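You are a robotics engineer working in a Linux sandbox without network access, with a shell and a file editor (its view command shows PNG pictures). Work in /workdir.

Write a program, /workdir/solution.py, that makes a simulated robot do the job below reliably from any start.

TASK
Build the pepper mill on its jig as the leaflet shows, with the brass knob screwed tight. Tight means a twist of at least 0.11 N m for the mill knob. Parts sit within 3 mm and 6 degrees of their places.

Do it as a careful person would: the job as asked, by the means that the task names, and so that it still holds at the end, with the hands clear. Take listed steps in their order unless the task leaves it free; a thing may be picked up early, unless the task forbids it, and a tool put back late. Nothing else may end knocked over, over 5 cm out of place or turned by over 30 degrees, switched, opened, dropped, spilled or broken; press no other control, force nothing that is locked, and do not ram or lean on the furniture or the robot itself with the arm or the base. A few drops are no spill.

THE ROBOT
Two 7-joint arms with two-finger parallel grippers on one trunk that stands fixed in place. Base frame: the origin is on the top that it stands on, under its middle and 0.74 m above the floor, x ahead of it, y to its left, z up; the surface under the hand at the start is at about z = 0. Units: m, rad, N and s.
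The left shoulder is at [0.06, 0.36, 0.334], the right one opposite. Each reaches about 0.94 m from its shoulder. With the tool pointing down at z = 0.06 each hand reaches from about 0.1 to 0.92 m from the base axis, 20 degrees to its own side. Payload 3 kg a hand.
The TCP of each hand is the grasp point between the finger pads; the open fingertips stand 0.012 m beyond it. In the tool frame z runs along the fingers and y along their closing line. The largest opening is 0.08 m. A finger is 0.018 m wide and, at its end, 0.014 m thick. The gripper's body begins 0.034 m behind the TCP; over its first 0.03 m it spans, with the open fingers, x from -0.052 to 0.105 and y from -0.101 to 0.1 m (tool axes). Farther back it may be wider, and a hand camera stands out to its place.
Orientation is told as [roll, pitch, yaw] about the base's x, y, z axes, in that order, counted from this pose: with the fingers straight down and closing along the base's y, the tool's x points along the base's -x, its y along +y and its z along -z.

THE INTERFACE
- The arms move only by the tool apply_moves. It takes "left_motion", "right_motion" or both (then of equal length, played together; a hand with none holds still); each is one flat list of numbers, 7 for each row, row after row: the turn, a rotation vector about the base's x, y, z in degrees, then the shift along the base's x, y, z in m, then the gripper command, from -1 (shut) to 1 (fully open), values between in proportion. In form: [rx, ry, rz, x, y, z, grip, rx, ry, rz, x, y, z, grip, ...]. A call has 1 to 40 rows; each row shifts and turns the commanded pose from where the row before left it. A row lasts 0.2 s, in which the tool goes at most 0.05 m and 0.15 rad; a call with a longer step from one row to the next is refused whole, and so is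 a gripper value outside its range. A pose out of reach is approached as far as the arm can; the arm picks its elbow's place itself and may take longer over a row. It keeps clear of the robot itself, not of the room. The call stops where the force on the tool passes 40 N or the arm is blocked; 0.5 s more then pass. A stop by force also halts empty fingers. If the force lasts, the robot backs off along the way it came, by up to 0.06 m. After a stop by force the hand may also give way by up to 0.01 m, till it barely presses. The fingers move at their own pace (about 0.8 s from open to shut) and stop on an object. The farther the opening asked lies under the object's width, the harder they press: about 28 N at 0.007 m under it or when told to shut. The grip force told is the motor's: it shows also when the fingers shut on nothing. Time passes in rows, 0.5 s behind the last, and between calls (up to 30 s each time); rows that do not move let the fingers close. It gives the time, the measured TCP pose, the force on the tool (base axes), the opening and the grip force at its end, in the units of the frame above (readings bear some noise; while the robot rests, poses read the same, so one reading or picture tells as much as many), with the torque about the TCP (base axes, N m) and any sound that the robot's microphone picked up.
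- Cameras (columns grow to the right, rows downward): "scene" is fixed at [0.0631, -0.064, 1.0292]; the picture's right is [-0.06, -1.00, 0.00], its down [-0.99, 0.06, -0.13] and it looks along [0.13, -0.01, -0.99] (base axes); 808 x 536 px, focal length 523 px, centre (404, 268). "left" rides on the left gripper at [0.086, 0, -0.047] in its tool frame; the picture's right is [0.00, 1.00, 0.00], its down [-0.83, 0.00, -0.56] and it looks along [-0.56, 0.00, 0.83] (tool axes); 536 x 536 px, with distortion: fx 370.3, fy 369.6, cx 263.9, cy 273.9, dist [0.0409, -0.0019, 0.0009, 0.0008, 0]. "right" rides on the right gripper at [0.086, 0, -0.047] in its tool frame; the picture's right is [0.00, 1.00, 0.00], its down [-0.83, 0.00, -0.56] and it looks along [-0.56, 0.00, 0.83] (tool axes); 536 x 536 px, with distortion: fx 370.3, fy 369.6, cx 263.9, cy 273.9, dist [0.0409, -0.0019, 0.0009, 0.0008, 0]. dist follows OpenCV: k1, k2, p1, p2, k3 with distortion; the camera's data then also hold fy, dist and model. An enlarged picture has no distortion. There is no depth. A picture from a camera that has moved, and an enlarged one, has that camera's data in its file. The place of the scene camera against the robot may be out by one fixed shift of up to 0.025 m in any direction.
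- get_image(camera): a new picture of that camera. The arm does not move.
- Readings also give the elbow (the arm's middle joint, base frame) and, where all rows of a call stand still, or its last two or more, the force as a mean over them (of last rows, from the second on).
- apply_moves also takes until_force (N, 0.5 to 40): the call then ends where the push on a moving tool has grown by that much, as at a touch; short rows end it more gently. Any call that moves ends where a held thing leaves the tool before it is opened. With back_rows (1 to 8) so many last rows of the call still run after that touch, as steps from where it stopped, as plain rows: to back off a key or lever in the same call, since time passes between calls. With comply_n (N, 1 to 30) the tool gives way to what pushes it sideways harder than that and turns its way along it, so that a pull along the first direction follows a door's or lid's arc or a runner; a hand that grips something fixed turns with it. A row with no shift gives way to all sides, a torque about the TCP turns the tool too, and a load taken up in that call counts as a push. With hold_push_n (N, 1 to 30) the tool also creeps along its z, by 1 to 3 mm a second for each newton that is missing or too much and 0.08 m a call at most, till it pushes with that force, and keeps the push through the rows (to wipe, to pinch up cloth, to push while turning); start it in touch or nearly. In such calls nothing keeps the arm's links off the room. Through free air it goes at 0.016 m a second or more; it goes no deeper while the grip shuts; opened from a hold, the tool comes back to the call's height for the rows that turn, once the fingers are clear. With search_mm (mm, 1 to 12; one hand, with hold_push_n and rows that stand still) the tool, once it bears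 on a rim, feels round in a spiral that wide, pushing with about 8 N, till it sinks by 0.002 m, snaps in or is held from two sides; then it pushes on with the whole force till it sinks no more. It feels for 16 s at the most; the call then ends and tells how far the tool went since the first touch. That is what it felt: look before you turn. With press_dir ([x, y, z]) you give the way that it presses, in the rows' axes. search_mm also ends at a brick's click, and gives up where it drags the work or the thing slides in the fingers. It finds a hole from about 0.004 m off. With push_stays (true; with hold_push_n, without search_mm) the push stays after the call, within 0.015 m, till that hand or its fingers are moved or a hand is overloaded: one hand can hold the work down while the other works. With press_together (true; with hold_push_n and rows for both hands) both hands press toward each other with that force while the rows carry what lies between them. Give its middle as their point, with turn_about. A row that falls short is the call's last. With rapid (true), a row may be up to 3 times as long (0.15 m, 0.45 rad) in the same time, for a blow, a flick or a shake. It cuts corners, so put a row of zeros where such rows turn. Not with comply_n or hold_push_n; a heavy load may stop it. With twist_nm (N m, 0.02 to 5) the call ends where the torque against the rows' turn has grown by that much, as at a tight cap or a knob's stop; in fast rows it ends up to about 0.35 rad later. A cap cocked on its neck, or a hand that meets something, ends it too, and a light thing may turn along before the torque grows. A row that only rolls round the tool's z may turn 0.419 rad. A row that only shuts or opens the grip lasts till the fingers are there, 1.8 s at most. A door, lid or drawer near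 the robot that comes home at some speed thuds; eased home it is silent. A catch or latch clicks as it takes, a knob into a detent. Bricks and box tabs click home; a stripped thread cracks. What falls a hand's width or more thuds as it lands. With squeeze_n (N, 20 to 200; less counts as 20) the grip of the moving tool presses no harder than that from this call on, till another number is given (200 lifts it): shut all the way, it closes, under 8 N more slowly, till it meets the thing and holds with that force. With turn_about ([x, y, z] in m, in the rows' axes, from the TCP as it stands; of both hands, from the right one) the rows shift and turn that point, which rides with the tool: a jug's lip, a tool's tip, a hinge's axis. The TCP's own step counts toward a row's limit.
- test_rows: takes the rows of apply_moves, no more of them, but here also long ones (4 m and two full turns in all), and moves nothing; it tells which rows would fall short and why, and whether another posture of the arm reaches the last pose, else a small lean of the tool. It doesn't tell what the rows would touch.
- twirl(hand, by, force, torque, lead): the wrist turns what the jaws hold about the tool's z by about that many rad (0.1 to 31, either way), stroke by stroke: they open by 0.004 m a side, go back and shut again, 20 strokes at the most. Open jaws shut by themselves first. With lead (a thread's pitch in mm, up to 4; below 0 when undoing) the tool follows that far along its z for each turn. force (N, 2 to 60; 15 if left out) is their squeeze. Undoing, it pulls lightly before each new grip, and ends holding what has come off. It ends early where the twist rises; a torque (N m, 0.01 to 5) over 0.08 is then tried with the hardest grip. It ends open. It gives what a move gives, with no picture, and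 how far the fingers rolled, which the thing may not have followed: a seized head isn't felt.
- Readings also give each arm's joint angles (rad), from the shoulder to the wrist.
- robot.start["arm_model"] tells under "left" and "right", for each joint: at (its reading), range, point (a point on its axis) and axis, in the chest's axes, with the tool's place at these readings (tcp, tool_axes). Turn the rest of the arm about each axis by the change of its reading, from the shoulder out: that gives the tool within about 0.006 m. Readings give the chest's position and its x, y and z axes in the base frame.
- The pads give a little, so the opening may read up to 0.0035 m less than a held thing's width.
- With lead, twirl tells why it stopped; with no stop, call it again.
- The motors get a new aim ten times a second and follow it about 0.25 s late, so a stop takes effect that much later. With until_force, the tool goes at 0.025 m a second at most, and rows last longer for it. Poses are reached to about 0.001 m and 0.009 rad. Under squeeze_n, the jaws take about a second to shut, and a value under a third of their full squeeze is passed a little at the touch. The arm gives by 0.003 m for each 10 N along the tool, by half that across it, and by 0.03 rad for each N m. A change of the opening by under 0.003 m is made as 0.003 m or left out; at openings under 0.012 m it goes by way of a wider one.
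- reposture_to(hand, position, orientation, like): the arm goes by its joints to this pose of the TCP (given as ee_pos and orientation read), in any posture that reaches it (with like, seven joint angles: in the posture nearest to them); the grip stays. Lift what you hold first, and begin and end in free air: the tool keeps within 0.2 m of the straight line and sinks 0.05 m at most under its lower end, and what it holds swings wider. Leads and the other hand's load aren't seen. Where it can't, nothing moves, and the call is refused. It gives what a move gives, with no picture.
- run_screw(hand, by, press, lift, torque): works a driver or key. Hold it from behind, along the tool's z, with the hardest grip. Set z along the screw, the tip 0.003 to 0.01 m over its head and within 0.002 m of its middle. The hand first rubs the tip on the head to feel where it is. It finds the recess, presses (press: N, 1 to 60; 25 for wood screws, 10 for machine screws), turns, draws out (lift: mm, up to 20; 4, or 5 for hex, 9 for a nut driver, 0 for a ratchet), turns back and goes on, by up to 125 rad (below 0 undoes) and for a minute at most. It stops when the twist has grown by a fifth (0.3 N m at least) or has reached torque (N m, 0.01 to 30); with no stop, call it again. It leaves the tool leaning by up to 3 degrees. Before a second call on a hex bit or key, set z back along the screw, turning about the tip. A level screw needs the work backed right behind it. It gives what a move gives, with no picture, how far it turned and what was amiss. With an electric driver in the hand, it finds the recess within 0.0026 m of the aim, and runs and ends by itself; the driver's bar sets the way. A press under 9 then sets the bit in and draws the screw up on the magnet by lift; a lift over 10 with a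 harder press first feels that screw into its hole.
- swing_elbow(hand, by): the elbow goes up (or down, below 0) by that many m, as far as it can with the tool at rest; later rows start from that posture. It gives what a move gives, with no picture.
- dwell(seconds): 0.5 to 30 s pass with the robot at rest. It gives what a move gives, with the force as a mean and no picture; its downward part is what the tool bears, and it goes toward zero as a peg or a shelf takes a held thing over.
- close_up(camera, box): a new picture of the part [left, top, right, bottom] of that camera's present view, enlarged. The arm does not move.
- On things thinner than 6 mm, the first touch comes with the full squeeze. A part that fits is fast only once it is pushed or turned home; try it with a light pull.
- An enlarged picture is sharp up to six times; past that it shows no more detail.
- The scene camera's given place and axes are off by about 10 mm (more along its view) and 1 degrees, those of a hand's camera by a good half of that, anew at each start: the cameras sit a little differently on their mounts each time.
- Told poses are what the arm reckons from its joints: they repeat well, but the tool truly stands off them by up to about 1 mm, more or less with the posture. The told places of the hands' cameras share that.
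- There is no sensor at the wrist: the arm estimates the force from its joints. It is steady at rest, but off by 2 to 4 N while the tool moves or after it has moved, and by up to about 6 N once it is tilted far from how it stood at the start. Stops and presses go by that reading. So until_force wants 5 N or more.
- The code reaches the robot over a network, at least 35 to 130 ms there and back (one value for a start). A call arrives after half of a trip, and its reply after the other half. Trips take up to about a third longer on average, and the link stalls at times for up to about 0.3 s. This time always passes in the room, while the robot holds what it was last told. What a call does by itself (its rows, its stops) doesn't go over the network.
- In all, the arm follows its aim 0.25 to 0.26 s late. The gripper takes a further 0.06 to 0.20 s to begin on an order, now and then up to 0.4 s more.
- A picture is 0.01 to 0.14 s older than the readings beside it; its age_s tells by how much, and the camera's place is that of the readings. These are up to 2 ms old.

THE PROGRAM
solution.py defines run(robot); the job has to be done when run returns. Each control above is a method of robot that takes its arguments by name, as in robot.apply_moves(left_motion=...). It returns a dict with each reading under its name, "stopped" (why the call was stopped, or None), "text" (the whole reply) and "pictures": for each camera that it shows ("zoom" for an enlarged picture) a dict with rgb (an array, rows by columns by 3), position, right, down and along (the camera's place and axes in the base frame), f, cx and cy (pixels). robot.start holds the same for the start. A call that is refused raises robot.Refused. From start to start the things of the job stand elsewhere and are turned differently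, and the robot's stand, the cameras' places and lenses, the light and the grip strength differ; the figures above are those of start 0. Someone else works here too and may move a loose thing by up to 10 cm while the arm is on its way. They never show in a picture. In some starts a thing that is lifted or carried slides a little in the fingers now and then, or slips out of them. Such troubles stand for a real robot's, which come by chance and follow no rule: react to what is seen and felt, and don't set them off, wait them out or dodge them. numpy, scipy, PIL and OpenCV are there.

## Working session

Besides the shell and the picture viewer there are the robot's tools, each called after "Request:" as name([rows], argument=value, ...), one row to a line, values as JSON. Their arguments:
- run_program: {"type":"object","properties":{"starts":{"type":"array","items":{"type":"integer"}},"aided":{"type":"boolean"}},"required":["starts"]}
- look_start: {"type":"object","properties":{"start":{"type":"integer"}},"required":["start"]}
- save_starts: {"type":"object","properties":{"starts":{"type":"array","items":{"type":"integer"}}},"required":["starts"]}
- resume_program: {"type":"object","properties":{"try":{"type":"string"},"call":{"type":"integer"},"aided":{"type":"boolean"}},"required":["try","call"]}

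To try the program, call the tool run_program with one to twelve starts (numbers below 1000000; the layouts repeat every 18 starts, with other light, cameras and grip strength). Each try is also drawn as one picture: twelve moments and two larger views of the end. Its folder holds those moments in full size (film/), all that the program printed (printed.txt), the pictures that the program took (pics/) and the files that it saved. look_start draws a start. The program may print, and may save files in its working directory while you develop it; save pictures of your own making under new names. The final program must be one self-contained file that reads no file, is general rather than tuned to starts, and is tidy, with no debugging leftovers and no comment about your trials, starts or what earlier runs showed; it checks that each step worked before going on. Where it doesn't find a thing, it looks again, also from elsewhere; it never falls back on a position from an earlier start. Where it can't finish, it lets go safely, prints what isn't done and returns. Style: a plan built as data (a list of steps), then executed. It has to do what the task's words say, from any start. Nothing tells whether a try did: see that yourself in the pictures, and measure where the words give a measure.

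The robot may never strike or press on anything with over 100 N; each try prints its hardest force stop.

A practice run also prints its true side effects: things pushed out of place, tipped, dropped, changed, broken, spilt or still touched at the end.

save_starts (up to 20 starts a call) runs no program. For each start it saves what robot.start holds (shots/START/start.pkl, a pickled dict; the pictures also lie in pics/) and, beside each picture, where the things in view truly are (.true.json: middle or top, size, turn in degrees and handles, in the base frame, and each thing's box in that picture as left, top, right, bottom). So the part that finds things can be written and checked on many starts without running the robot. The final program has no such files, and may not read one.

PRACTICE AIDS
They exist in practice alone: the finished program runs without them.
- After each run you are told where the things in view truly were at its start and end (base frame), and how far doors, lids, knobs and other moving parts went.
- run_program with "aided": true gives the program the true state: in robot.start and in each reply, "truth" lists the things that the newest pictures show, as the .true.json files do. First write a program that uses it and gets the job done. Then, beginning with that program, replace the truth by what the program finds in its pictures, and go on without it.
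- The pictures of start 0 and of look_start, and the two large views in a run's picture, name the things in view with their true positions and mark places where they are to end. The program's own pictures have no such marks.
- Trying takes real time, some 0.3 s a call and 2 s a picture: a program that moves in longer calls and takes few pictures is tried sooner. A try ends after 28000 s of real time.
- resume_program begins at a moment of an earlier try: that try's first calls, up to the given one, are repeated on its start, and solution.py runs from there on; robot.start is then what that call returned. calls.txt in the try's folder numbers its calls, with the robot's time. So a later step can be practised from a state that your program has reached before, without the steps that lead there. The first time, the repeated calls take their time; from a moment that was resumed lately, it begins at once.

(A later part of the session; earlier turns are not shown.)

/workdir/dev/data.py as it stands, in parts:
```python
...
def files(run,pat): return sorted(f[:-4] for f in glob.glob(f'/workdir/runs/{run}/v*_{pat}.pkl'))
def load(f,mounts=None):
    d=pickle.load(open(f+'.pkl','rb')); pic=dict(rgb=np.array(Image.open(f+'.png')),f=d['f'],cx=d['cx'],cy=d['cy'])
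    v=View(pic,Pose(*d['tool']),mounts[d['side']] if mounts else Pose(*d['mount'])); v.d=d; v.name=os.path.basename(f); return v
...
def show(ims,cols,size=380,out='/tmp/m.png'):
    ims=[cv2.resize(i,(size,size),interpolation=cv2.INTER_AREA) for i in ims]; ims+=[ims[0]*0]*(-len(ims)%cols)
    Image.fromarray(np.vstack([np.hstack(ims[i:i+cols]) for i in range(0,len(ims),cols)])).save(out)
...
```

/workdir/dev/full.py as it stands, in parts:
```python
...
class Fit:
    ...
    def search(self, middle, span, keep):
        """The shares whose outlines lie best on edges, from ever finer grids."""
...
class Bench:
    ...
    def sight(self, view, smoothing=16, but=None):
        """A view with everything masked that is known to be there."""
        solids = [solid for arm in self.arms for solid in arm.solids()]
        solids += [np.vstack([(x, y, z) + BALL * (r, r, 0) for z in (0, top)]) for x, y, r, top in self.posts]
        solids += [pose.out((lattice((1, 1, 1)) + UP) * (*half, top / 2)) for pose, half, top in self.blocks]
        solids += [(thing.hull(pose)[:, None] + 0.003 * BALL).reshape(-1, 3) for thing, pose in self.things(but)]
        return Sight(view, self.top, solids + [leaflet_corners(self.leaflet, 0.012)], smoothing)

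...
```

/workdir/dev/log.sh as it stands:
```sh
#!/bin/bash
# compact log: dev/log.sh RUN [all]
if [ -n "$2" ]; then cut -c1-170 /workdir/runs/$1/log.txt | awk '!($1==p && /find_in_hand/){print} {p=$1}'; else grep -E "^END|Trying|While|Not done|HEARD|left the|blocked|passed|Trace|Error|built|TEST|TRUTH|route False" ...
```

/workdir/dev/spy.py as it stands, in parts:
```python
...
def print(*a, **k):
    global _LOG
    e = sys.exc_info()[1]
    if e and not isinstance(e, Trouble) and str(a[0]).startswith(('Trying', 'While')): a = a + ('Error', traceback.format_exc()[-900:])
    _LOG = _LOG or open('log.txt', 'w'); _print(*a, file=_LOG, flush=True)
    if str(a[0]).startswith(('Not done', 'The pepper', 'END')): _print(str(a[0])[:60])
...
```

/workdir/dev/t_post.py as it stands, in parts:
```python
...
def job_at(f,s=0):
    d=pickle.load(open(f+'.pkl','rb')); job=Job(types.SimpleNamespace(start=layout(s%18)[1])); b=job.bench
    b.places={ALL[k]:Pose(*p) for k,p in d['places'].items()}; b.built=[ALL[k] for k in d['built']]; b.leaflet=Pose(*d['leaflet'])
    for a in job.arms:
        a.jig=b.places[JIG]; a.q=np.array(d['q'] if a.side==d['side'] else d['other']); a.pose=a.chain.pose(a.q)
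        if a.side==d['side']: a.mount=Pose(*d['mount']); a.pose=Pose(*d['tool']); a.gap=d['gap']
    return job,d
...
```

```bash
cd /workdir; for s in 53 68 64 60 66 54 56 55 58 67 70; do echo "--- $s"; dev/log.sh 021_start$s | grep -v "^END\|pepper\|route False" | cut -c1-150; done; echo; grep -n "" runs/021_start57/log.txt | sed -n '/fit the mill head/,$p' | grep -v "_scan" | cut -c1-170 | head -40
```

```text
--- 53
   [125] TRUTH grinding cone [0.418, 0.436, 0.009] tilt 0 yaw 61.0
   [257] TRUTH guide bush [0.5, 0.351, 0.005] tilt 0 yaw 21.0
--- 68
Trying to fit the guide bush: the fingers missed the guide bush.
   [199] TRUTH guide bush [0.341, -0.076, 0.005] tilt 0 yaw -1.0
   [321] TRUTH mill head [0.356, -0.146, 0.019] tilt 0 yaw 90.0
   [349] TRUTH mill head [0.403, 0.226, 0.023] tilt 31 yaw 137.0
   [379] TRUTH mill head [0.48, 0.51, 0.019] tilt 0 yaw 75.0
   [465] TRUTH mill knob [0.379, 0.53, 0.01] tilt 0 yaw -7.0
--- 64
   [315] STOP stopped in row 4 (right hand): the held thing left the tool [-0.8, 0.7, -1.7] [0.3522, 0.1816, 0.0784]
Trying to fit the drive plate: the drive plate slipped out of the fingers.
   [342] STOP stopped in row 6 (right hand): the held thing left the tool [1.2, 0.7, -1.4] [0.3526, 0.178, 0.2038]
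   [342] HEARD thud
Trying to fit the drive plate: the drive plate slipped out of the fingers.
   [350] TRUTH drive plate [0.369, 0.191, 0.004] tilt 180 yaw 108.0
   [380] TRUTH drive plate [0.458, 0.29, 0.015] tilt 90 yaw 180.0
   [411] TRUTH drive plate [0.321, 0.26, 0.004] tilt 0 yaw -113.0
   [427] STOP stopped in row 4 (right hand): the held thing left the tool [-0.2, -0.1, -0.1] [0.3204, 0.2602, 0.0772]
Trying to fit the drive plate: the drive plate slipped out of the fingers.
   [453] STOP stopped in row 4 (right hand): the held thing left the tool [-0.5, 1.6, -0.2] [0.3207, 0.2577, 0.0779]
Trying to fit the drive plate: the drive plate slipped out of the fingers.
   [519] TRUTH mill knob [0.396, -0.496, 0.01] tilt 0 yaw 120.0
--- 60
   [129] TRUTH grinding cone [0.419, -0.45, 0.009] tilt 0 yaw -144.0
   [197] TRUTH grinding ring [0.521, 0.332, 0.009] tilt 0 yaw -53.0
   [449] TRUTH mill knob [0.5, 0.351, 0.01] tilt 0 yaw 17.0
--- 66
   [196] TRUTH spring [0.38, 0.527, 0.007] tilt 0 yaw -93.0
   [419] TRUTH mill knob [0.379, 0.531, 0.01] tilt 0 yaw 44.0
--- 54
   [161] TRUTH grinding ring [0.481, -0.541, 0.009] tilt 0 yaw 122.0
Trying to fit the mill foot: the fingers missed the mill foot.
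   [288] TRUTH mill foot [0.253, -0.202, 0.03] tilt 0 yaw -66.0
--- 56
   [244] STOP stopped in row 4 (right hand): the held thing left the tool [0.2, 0.5, -0.6] [0.2414, -0.5374, 0.1161]
Trying to fit the mill foot: the mill foot slipped out of the fingers.
   [253] TRUTH mill foot [0.193, -0.563, 0.027] tilt 95 yaw -70.0
   [287] TRUTH mill foot [0.404, -0.542, 0.03] tilt 0 yaw 33.0
Trying to fit the mill head: something on the table has been moved.
   [443] TRUTH drive plate [0.42, 0.329, 0.004] tilt 0 yaw 162.0
   [505] STOP stopped in row 4 (left hand): the held thing left the tool [-1.1, 1.0, 0.7] [0.3684, -0.3082, 0.078]
Trying to fit the mill knob: the mill knob slipped out of the fingers.
   [513] TRUTH mill knob [0.383, -0.272, 0.01] tilt 180 yaw -90.0
   [545] TRUTH mill knob [0.388, -0.56, 0.011] tilt 90 yaw -30.0
   [563] STOP stopped in row 4 (right hand): the held thing left the tool [-0.6, 0.0, -1.0] [0.3857, -0.5635, 0.0803]
Trying to fit the mill knob: the mill knob slipped out of the fingers.
   [573] TRUTH mill knob [0.373, -0.55, 0.011] tilt 90 yaw 121.0
   [606] TRUTH mill knob [0.421, -0.409, 0.01] tilt 0 yaw -16.0
--- 55
   [128] TRUTH grinding cone [0.481, -0.341, 0.009] tilt 0 yaw -100.0
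Trying to fit the mill head: the mill head is no longer where it was.
   [336] TRUTH mill head [0.275, -0.075, 0.019] tilt 0 yaw -179.0
--- 58
   [326] STOP stopped in row 4 (left hand): the held thing left the tool [0.2, -0.8, -0.5] [0.4853, 0.2893, 0.1629]
   [326] HEARD thud
Trying to fit the drive plate: the drive plate slipped out of the fingers.
   [352] STOP stopped in row 5 (left hand): the held thing left the tool [0.4, 2.0, -0.3] [0.4408, 0.1335, 0.2043]
   [352] HEARD thud
Trying to fit the drive plate: the drive plate slipped out of the fingers.
   [360] TRUTH drive plate [0.456, 0.185, 0.004] tilt 0 yaw -1.0
   [419] TRUTH mill knob [0.421, -0.332, 0.01] tilt 0 yaw 67.0
--- 67
   [123] TRUTH grinding cone [0.36, -0.14, 0.009] tilt 0 yaw -53.0
--- 70
   [85] STOP stopped in row 4 (right hand): the held thing left the tool [-0.9, 0.0, -2.0] [0.34, -0.0797, 0.216]
Trying to fit the mill shaft: the mill shaft slipped out of the fingers.
   [95] TRUTH mill shaft [0.241, -0.124, 0.011] tilt 97 yaw 114.0
   [139] TRUTH mill shaft [0.528, 0.371, 0.005] tilt 92 yaw -33.0
   [182] TRUTH mill shaft [0.38, 0.389, 0.08] tilt 0 yaw -3.0
   [382] STOP stopped in row 4 (right hand): the held thing left the tool [-0.8, 1.1, -0.3] [0.124, -0.0622, 0.1166]
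Trying to fit the mill foot: the mill foot slipped out of the fingers.
   [390] TRUTH mill foot [0.138, -0.057, 0.03] tilt 0 yaw 68.0

116:== fit the mill head t=544 call 310
117:  route True left cost 0.43 at [ 0.129 -0.038  0.021] lean 42->42 yaw -45->-45 end [ 0.34  -0.03   0.138]
118:  v0316_find_below mill head sup 0.89 d [0.8 0.3 0. ] err [-0.   0.1  0.3] tilt 0/0
119:   [322] STOP stopped in row 4 (left hand): the held thing left the tool [-0.9, -0.5, 1.2] [0.1297, -0.0369, 0.1833]
120:   [322] HEARD thud
121:Trying to fit the mill head: the mill head slipped out of the fingers.
122:  survey t=567
123:   [329] TRUTH mill head [-0.044, -0.2, 0.019] tilt 180 yaw -81.0
130:  v0356_inspect mill head sup 0.19 d [0.6 1.3 0. ] err [384.9 171.3 117.2] tilt 0/180
131:  v0358_inspect mill head sup 0.15 d [-1.2 -1.3  0. ] err [383.  168.6 117.2] tilt 0/180
132:  v0360_inspect mill head sup 0.21 d [-1.9 -0.1  0. ] err [382.4 169.9 117.2] tilt 0/180
133:  v0362_inspect mill head sup 0.15 d [-1.1 -1.8  0. ] err [383.2 168.2 117.2] tilt 0/180
134:  v0364_inspect mill head sup 0.20 d [1.3 0.8 0. ] err [385.6 170.7 117.2] tilt 0/180
135:  inspect mill head None
136:  v0371_inspect mill head sup 0.19 d [-1.3 -0.7  0. ] err [382.7 169.6 117.2] tilt 0/180
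137:  v0373_inspect mill head sup 0.14 d [-4.1 -4.8  0. ] err [379.9 165.5 117.2] tilt 0/180
138:  v0375_inspect mill head sup 0.20 d [-1.1 -1.1  0. ] err [382.9 169.2 117.2] tilt 0/180
139:  v0377_inspect mill head sup 0.19 d [ 0.5 -2.2  0. ] err [384.5 168.1 117.2] tilt 0/180
140:  v0379_inspect mill head sup 0.21 d [-0.1  1.3  0. ] err [383.8 171.7 117.2] tilt 0/180
141:  inspect mill head None
142:Trying to fit the mill head: the mill head is neither in its seat nor on the table.
143:  survey t=664
150:  v0411_inspect mill head sup 0.20 d [0.7 1.2 0. ] err [385.  171.1 117.2] tilt 0/180
151:  v0413_inspect mill head sup 0.15 d [-1.1 -1.3  0. ] err [383.2 168.6 117.2] tilt 0/180
152:  v0415_inspect mill head sup 0.21 d [-0.8  1.4  0. ] err [383.4 171.3 117.2] tilt 0/180
153:  v0417_inspect mill head sup 0.14 d [-1.  -1.8  0. ] err [383.3 168.2 117.2] tilt 0/180
154:  v0419_inspect mill head sup 0.20 d [1.2 0.5 0. ] err [385.4 170.5 117.2] tilt 0/180
155:  inspect mill head None
156:  v0426_inspect mill head sup 0.19 d [-1.4 -0.9  0. ] err [382.6 169.5 117.2] tilt 0/180
157:  v0428_inspect mill head sup 0.15 d [-4.1 -4.8  0. ] err [379.8 165.5 117.2] tilt 0/180
158:  v0430_inspect mill head sup 0.19 d [-0.9 -1.3  0. ] err [383.  169.1 117.2] tilt 0/180
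159:  v0432_inspect mill head sup 0.19 d [ 0.5 -2.3  0. ] err [384.4 168.  117.2] tilt 0/180
160:  v0434_inspect mill head sup 0.21 d [-0.1  1.3  0. ] err [383.9 171.6 117.2] tilt 0/180
161:  inspect mill head None
162:Trying to fit the mill head: the mill head is neither in its seat nor on the table.
163:  survey t=762
169:  v0465_inspect mill head sup 0.19 d [0.2 0.9 0. ] err [384.5 170.8 117.2] tilt 0/180
170:  v0467_inspect mill head sup 0.15 d [-2.5  0.5  0. ] err [381.8 170.5 117.2] tilt 0/180
171:  v0469_inspect mill head sup 0.20 d [-1.1  1.3  0. ] err [383.2 171.2 117.2] tilt 0/180
172:  v0471_inspect mill head sup 0.15 d [-0.8 -1.8  0. ] err [383.5 168.2 117.2] tilt 0/180
```

View /workdir/runs/021_start57/film.png

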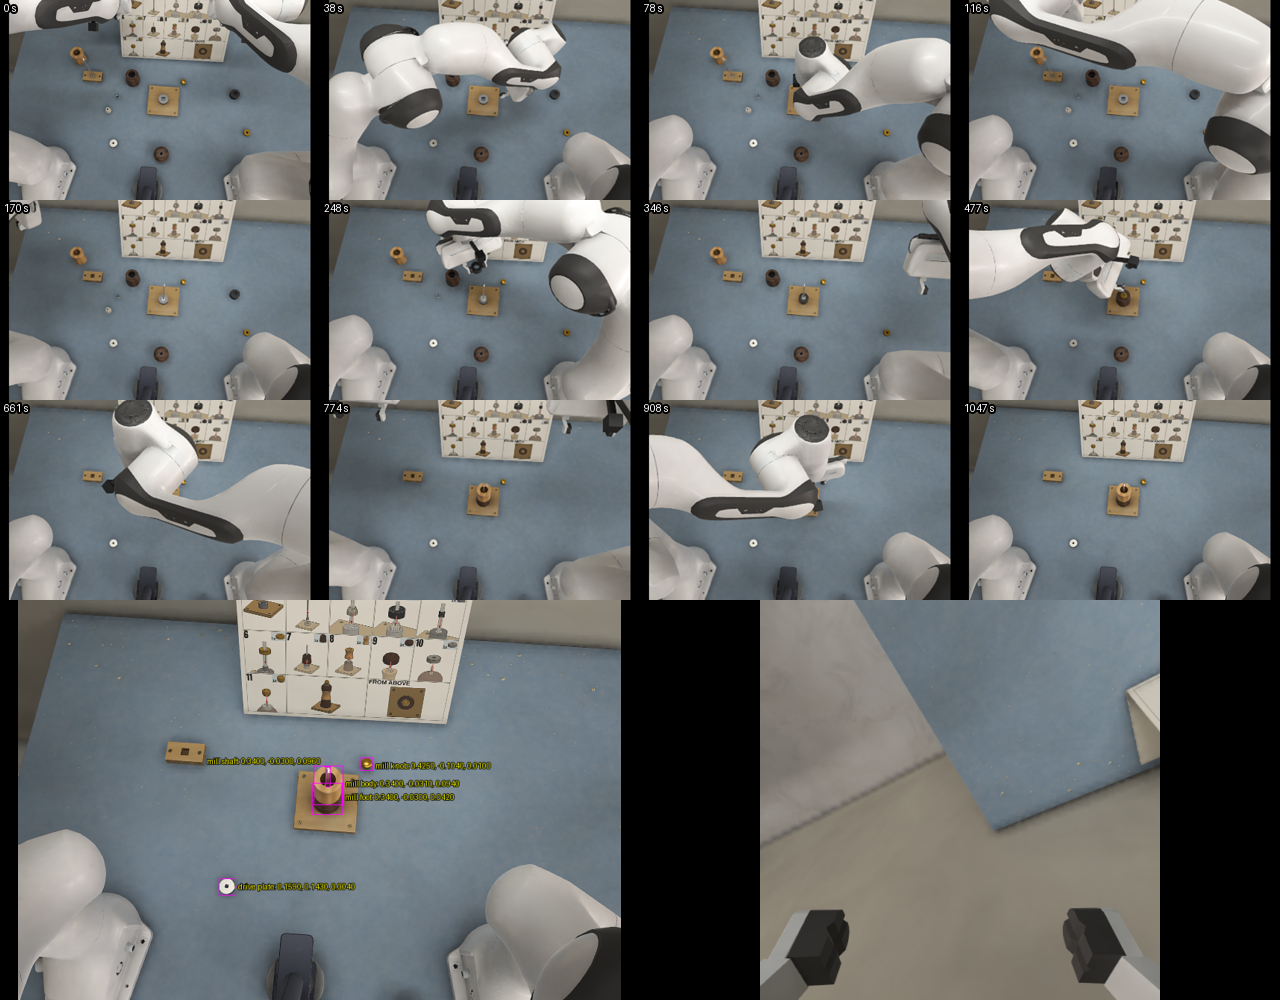

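```bash
cd /workdir; for f in runs/0{14,15,19,21}*/log.txt; do python3 - "$f" <<'E'
import sys,re,collections
best={}
for l in open(sys.argv[1]):
    m=re.match(r'\s+v(\d+)_(find_in_hand|locate_nearest) (.*?) sup ([\d.]+) d \[(.*?)\]',l)
    if m and m[3]!='mill shaft' or m and m[2]=='find_in_hand':
        best.setdefault(m[1],[]).append((float(m[4])-.08*len(best.get(m[1],[])),m[3],[float(x) for x in m[5].split()]))
o=[f'{max(v)[1].split()[-1]} {max(v)[2]}' for k,v in best.items() if abs(max(v)[2][2])>1.6]
s=[re.search(r'the (\w+ )?(\w+) slipped',l)[2] for l in open(sys.argv[1]) if 'slipped' in l]
if o or s: print(sys.argv[1][5:16],o,'OUT',s)
E
done; grep -n "drive plate" runs/021_start64/log.txt | grep -v "_scan\|sup 0.[0-5]" | cut -c1-140 | head -20; grep route runs/021_start64/log.txt | tail -12 | cut -c1-120
```

```text
014_start22 ['body [1.1, 0.5, 6.4]'] OUT []
014_start26 ['body [0.4, 0.7, 5.0]'] OUT []
014_start27 ['body [-0.2, -0.1, 5.4]'] OUT []
014_start30 ['body [-0.2, -0.5, 2.9]'] OUT []
014_start33 ['body [-1.2, -0.3, 5.9]'] OUT []
014_start34 [] OUT ['spring']
015_start20 ['body [0.2, -0.1, 4.3]'] OUT []
015_start24 ['foot [0.4, -0.2, 1.7]', 'body [-0.6, -0.2, 4.9]', 'head [-0.8, -0.6, 2.1]'] OUT ['head', 'knob']
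015_start30 ['body [0.2, -0.1, 4.5]'] OUT []
015_start31 ['body [-0.4, -0.4, 3.3]'] OUT ['plate']
015_start34 ['foot [-0.1, 0.8, 1.9]', 'body [-0.6, 0.1, 3.9]'] OUT ['plate']
019_start50 ['foot [-0.2, 0.3, 1.8]', 'body [0.0, -0.4, 5.3]', 'head [0.3, -0.5, 1.9]', 'knob [0.9, -0.2, 1.8]'] OUT ['plate']
019_start51 ['body [-1.2, 0.0, 5.5]'] OUT []
019_start52 ['body [-0.1, -0.1, 4.1]'] OUT []
021_start53 ['body [-0.4, 0.1, 4.6]'] OUT []
021_start54 ['ring [-0.6, -0.3, 2.1]', 'body [-0.2, -0.7, 5.1]'] OUT []
021_start55 ['body [1.4, 0.6, 2.7]'] OUT []
021_start56 ['body [-1.5, -0.0, 5.5]'] OUT ['foot', 'knob', 'knob']
021_start57 ['body [0.1, -0.3, 3.7]'] OUT ['foot', 'head']
021_start58 ['foot [-0.4, -0.2, 1.8]', 'body [0.9, 0.9, 5.9]'] OUT ['plate', 'plate']
021_start60 ['body [-0.1, 0.7, 4.7]'] OUT []
021_start64 ['body [-0.3, -0.2, 3.5]'] OUT ['plate', 'plate', 'plate', 'plate']
021_start66 ['body [-0.2, 0.5, 3.4]'] OUT []
021_start67 ['body [-0.2, -0.2, 4.2]'] OUT []
021_start68 ['body [-0.1, 0.7, 4.2]'] OUT []
021_start70 ['body [0.9, -0.7, 3.9]', 'plate [-0.5, 0.7, -3.8]'] OUT ['shaft', 'foot']
122:== fit the drive plate t=543 call 303
124:  v0310_find_below drive plate sup 0.65 d [-0.3  3.   0. ] err [-0.6  1.   0.3] tilt 0/0 dyaw -0
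125:  v0310_find_below drive plate sup 0.63 d [-0.4  3.   0. ] err [-0.7  1.   0.3] tilt 0/0 dyaw 4
129:  v0310_find_below drive plate sup 0.61 d [-0.4  3.1  0. ] err [-0.7  1.   0.3] tilt 0/0 dyaw -9
131:Trying to fit the drive plate: the drive plate slipped out of the fingers.
138:  v0337_find_below drive plate sup 0.67 d [-0.3  2.9  0. ] err [-0.9  0.5  0.3] tilt 0/0 dyaw 0
139:  v0337_find_below drive plate sup 0.67 d [-0.3  2.9  0. ] err [-0.9  0.5  0.3] tilt 0/0 dyaw 2
143:  v0337_find_below drive plate sup 0.62 d [-0.3  2.9  0. ] err [-0.9  0.5  0.3] tilt 0/0 dyaw -13
145:  v0337_find_below drive plate sup 0.61 d [-0.9  3.  -0. ] err [-1.5  0.6  0.3] tilt 180/0 dyaw 32
152:Trying to fit the drive plate: the drive plate slipped out of the fingers.
154:   [350] TRUTH drive plate [0.369, 0.191, 0.004] tilt 180 yaw 108.0
158:  v0362_find_below drive plate sup 0.85 d [ 0.7  1.5 -0. ] err [ 0.1 -0.7  0.3] tilt 180/180 dyaw -36
159:  v0362_find_below drive plate sup 0.81 d [0.7 1.5 0. ] err [ 0.1 -0.6  0.3] tilt 180/180 dyaw -28
160:  v0362_find_below drive plate sup 0.73 d [ 0.7  1.5 -0. ] err [ 0.1 -0.7  0.3] tilt 180/180 dyaw -11
161:  v0362_find_below drive plate sup 0.73 d [0.7 1.5 0. ] err [ 0.1 -0.7  0.3] tilt 180/180 dyaw 9
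162:  v0362_find_below drive plate sup 0.75 d [0.7 1.6 0. ] err [ 0.1 -0.6  0.3] tilt 180/180 dyaw 34
163:  v0362_find_below drive plate sup 0.82 d [0.7 1.5 0. ] err [ 0.1 -0.6  0.3] tilt 180/180 dyaw -41
171:   [380] TRUTH drive plate [0.458, 0.29, 0.015] tilt 90 yaw 180.0
177:  v0394_find_below drive plate sup 0.67 d [0.1 2.1 0. ] err [-0.4 -0.6  0. ] tilt 90/90 dyaw -0
178:  v0394_find_below drive plate sup 0.60 d [0.1 0.7 0. ] err [-0.4 -2.   0. ] tilt 90/90 dyaw -0
  route True right cost 0.00 at [ 0.352 -0.027  0.051] lean 42->42 yaw 0->0 end [ 0.34  -0.179  0.086]
  route True right cost 0.32 at [ 0.464 -0.266  0.04 ] lean 42->42 yaw -120->-60 end [ 0.34  -0.179  0.104]
  route True right cost 0.00 at [ 0.368 -0.537  0.021] lean 42->42 yaw 0->0 end [ 0.34  -0.179  0.138]
  route True right cost 0.87 at [0.352 0.179 0.013] lean 0->0 yaw -45->-24 end [ 0.34  -0.179  0.169]
  route True right cost 0.88 at [0.351 0.179 0.013] lean 0->0 yaw -15->6 end [ 0.34  -0.179  0.169]
  route False left cost 2.03 at [0.368 0.189 0.016] lean -27->54 yaw -150->-90 end [0.46  0.281 0.017]
  route False left cost 2.30 at [0.458 0.296 0.016] lean -27->54 yaw -90->-30 end [0.32  0.261 0.016]
  route True right cost 0.81 at [0.321 0.258 0.013] lean 0->0 yaw 30->51 end [ 0.34  -0.179  0.169]
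  route True right cost 0.86 at [0.321 0.255 0.013] lean 0->0 yaw 0->27 end [ 0.34  -0.179  0.169]
  route True right cost 1.05 at [0.32  0.256 0.013] lean 0->0 yaw -30->-3 end [ 0.34  -0.179  0.169]
  route False right cost 2.42 at [ 0.157 -0.467  0.016] lean 54->54 yaw -45->-45 end [ 0.4   -0.499  0.016]
  route True right cost 0.46 at [ 0.395 -0.497  0.014] lean 0->0 yaw 0->30 end [ 0.34  -0.179  0.178]
```

```bash
cd /workdir; python3 - <<'E'
import sys,re,collections,glob
D=collections.defaultdict(list)
for f in sorted(glob.glob('runs/019*/log.txt')+glob.glob('runs/021*/log.txt')+glob.glob('runs/015*/log.txt')):
  best={}
  for l in open(f):
    m=re.match(r'\s+v(\d+)_(find_in_hand) (.*?) sup ([\d.]+) d \[(.*?)\]',l)
    if m: best.setdefault(m[1],[]).append((float(m[4])-.08*len(best.get(m[1],[])),m[3],[float(x) for x in m[5].split()]))
  for k,v in best.items(): D[max(v)[1]].append(max(v)[2][2])
for k,v in D.items(): print(k,v)
E
cd dev; python3 - <<'E'
from data import *
ims=[]
for r in ('021_start64','021_start70','021_start58','021_start67'):
    F=[f for f in files(r,'find_in_hand') if pickle.load(open(f+'.pkl','rb'))['held'][0] in('drive plate',)]
    ims+=[np.array(Image.open(F[0]+'.png'))]; print(pickle.load(open(F[0]+'.pkl','rb'))['gap'])
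for n in('guide bush','mill knob','mill foot','mill head'):
    F=[f for f in files('021_start67','find_in_hand') if pickle.load(open(f+'.pkl','rb'))['held'][0]==n]
    ims+=[np.array(Image.open(F[0]+'.png'))]; print(n,pickle.load(open(F[0]+'.pkl','rb'))['gap'])
show(ims,4,400)
E
```

```text
mill shaft [0.5, -0.1, 0.2, -0.5, 0.6, 0.3, -0.4, -0.3, 0.1, -0.9, 0.6, 0.0, -0.5, 1.0, -1.0, -1.0, -0.5, -0.0, -0.5, 0.0, 0.3, -0.5, -0.2, 0.1, -0.6]
grinding cone [0.3, 1.0, 0.9, 0.6, 0.0, 1.0, 0.9, 0.8, 1.0, 0.0, 1.0, 1.0, -1.0, 1.0, 0.8, 1.0, 1.0, 0.7, 0.7, 1.0]
grinding ring [0.4, 1.0, 0.6, 0.3, 0.9, 0.7, 0.5, 0.9, 0.6, 2.1, 0.2, 0.3, 0.9, 0.3, 0.8, 1.0, 0.6, 0.1, -1.0, 1.0]
spring [-1.0, -0.8, -0.9, -0.7, -1.0, -1.0, 0.0, -1.0, -1.0, -0.7, -0.1, -0.6, -0.9, 1.0, -0.3, -1.0, -0.5, 0.9, -1.0, -0.0]
guide bush [0.4, 0.1, -0.2, 0.0, -1.0, 0.2, 0.1, -0.1, 0.0, 0.3, -0.4, 0.1, -0.2, 0.4, 0.2, 0.2, -0.2, 0.4, -0.3, 0.6]
mill foot [1.0, 1.7, 1.0, 1.0, 1.9, 1.8, 1.0, 1.0, 1.0, 0.9, 1.0, 0.9, 1.0, 1.8, 1.0, 1.0, 1.0, 0.7, 1.0, 0.9]
mill body [4.3, 4.9, 4.5, 3.3, 3.9, 5.3, 5.5, 4.1, 4.6, 5.1, 2.7, 5.5, 3.7, 5.9, 4.7, 3.5, 3.4, 4.2, 4.2, 3.9]
mill head [1.0, 2.1, 1.0, 1.0, 1.0, 0.2, 1.9, 0.5, 1.0, 1.0, 0.3, 0.5, -0.0, 0.1, 1.0, 0.7, 0.8, 1.0, 0.5, 0.5, 0.7]
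drive plate [-0.1, -0.8, -0.5, 0.3, -0.4, 1.0, 0.1, -0.2, 0.2, 0.2, 0.1, 0.0, 0.0, 0.4, -0.2, -0.3, -0.1, -0.1, -3.8]
mill knob [-0.8, 0.3, -0.2, 0.6, -0.0, 1.8, 0.4, -0.3, 0.1, -0.2, -1.0, 0.1, 0.3, 0.8, 0.6, 0.1, -0.3, 1.0, -1.0]
0.0288
0.0283
0.0284
0.0284
guide bush 0.0246
mill knob 0.0212
mill foot 0.0502
mill head 0.0536
```

View /tmp/m.png

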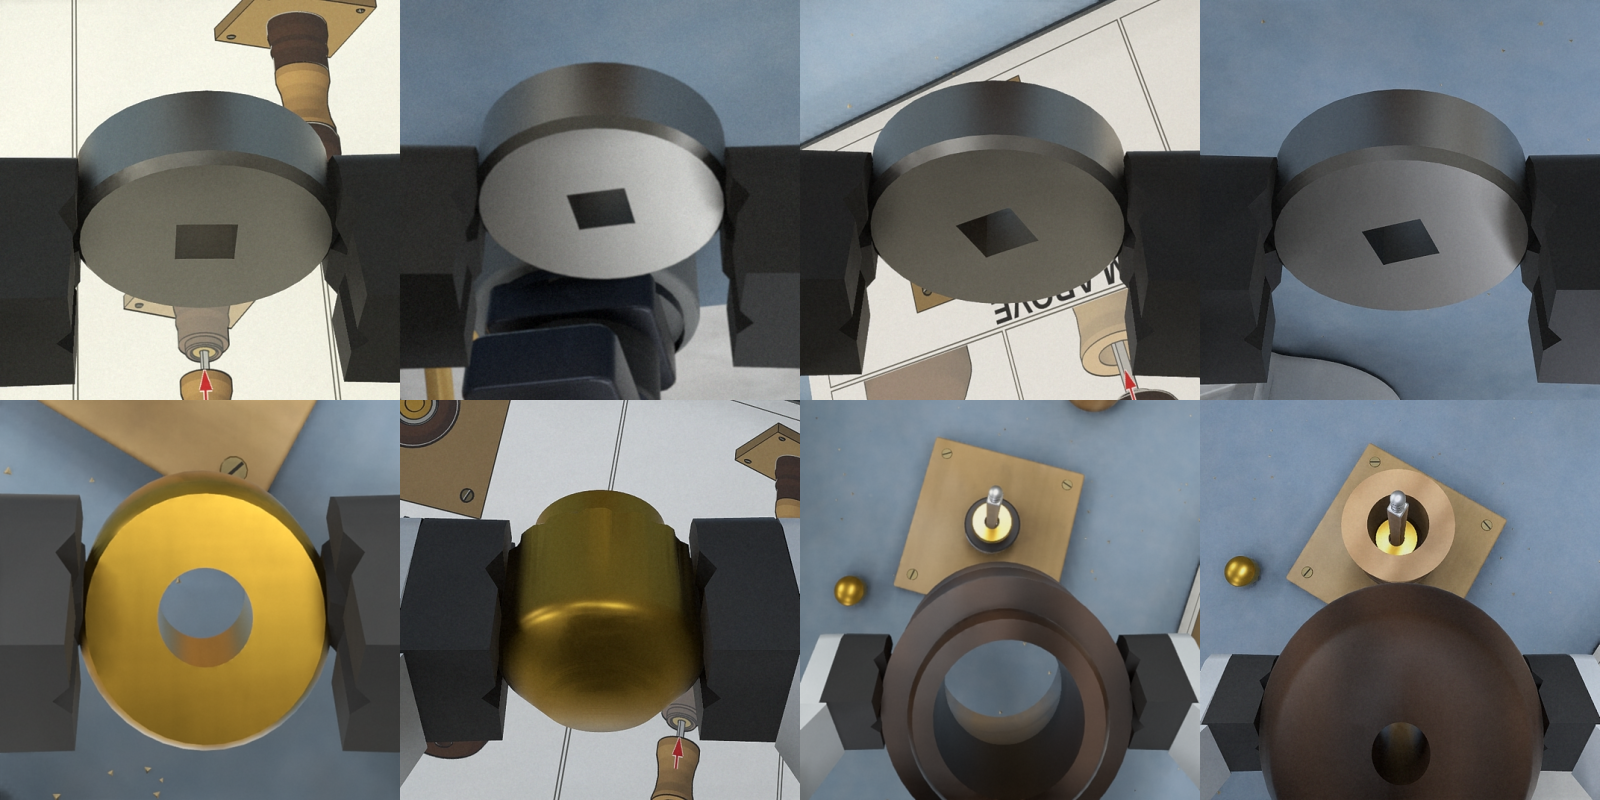

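```bash
cd /workdir/dev; sed -n 122,130p ../runs/021_start57/log.txt | cut -c1-140; python3 - <<'E'
from t_post import *
F=[f for f in files('021_start57','look_over_table') if 325<int(os.path.basename(f)[1:5])<352]; print([os.path.basename(f) for f in F])
ims=[]
for f in F:
    job,d=job_at(f,57); v=load(f); S=job.bench.sight(v); im=v.rgb.copy(); im[~S.open]=im[~S.open]*[1,.6,.6]; cv2.drawContours(im,S.contours,-1,(255,255,0),1); ims.append(im)
show(ims,3,520)
E
```

```text
  survey t=567
   [329] TRUTH mill head [-0.044, -0.2, 0.019] tilt 180 yaw -81.0
  v0331_scan blob [0.159 0.141] 37 -> drive plate 1.58 err [ 0.3 -1.2  0.3] tilt 0/0 dyaw -0 1s
  v0332_scan blob [ 0.426 -0.111] 35 -> mill knob 1.50 err [-0.4 -1.8  0.3] tilt 0/0 0s
  v0333_scan blob [0.424 0.304] 31c -> None 3s
  v0334_scan blob [-0.018 -0.197] 41c -> None 3s
  v0339_scan blob [0.422 0.302] 31c -> mill head 0.26 err [463.8 489.2   8.4] tilt 90/180 3s
  v0350_scan blob [-0.028 -0.2  ] 61c -> None 2s
  v0356_inspect mill head sup 0.19 d [0.6 1.3 0. ] err [384.9 171.3 117.2] tilt 0/180
['v0329_look_over_table', 'v0330_look_over_table', 'v0338_look_over_table', 'v0342_look_over_table', 'v0346_look_over_table', 'v0349_look_over_table']
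```

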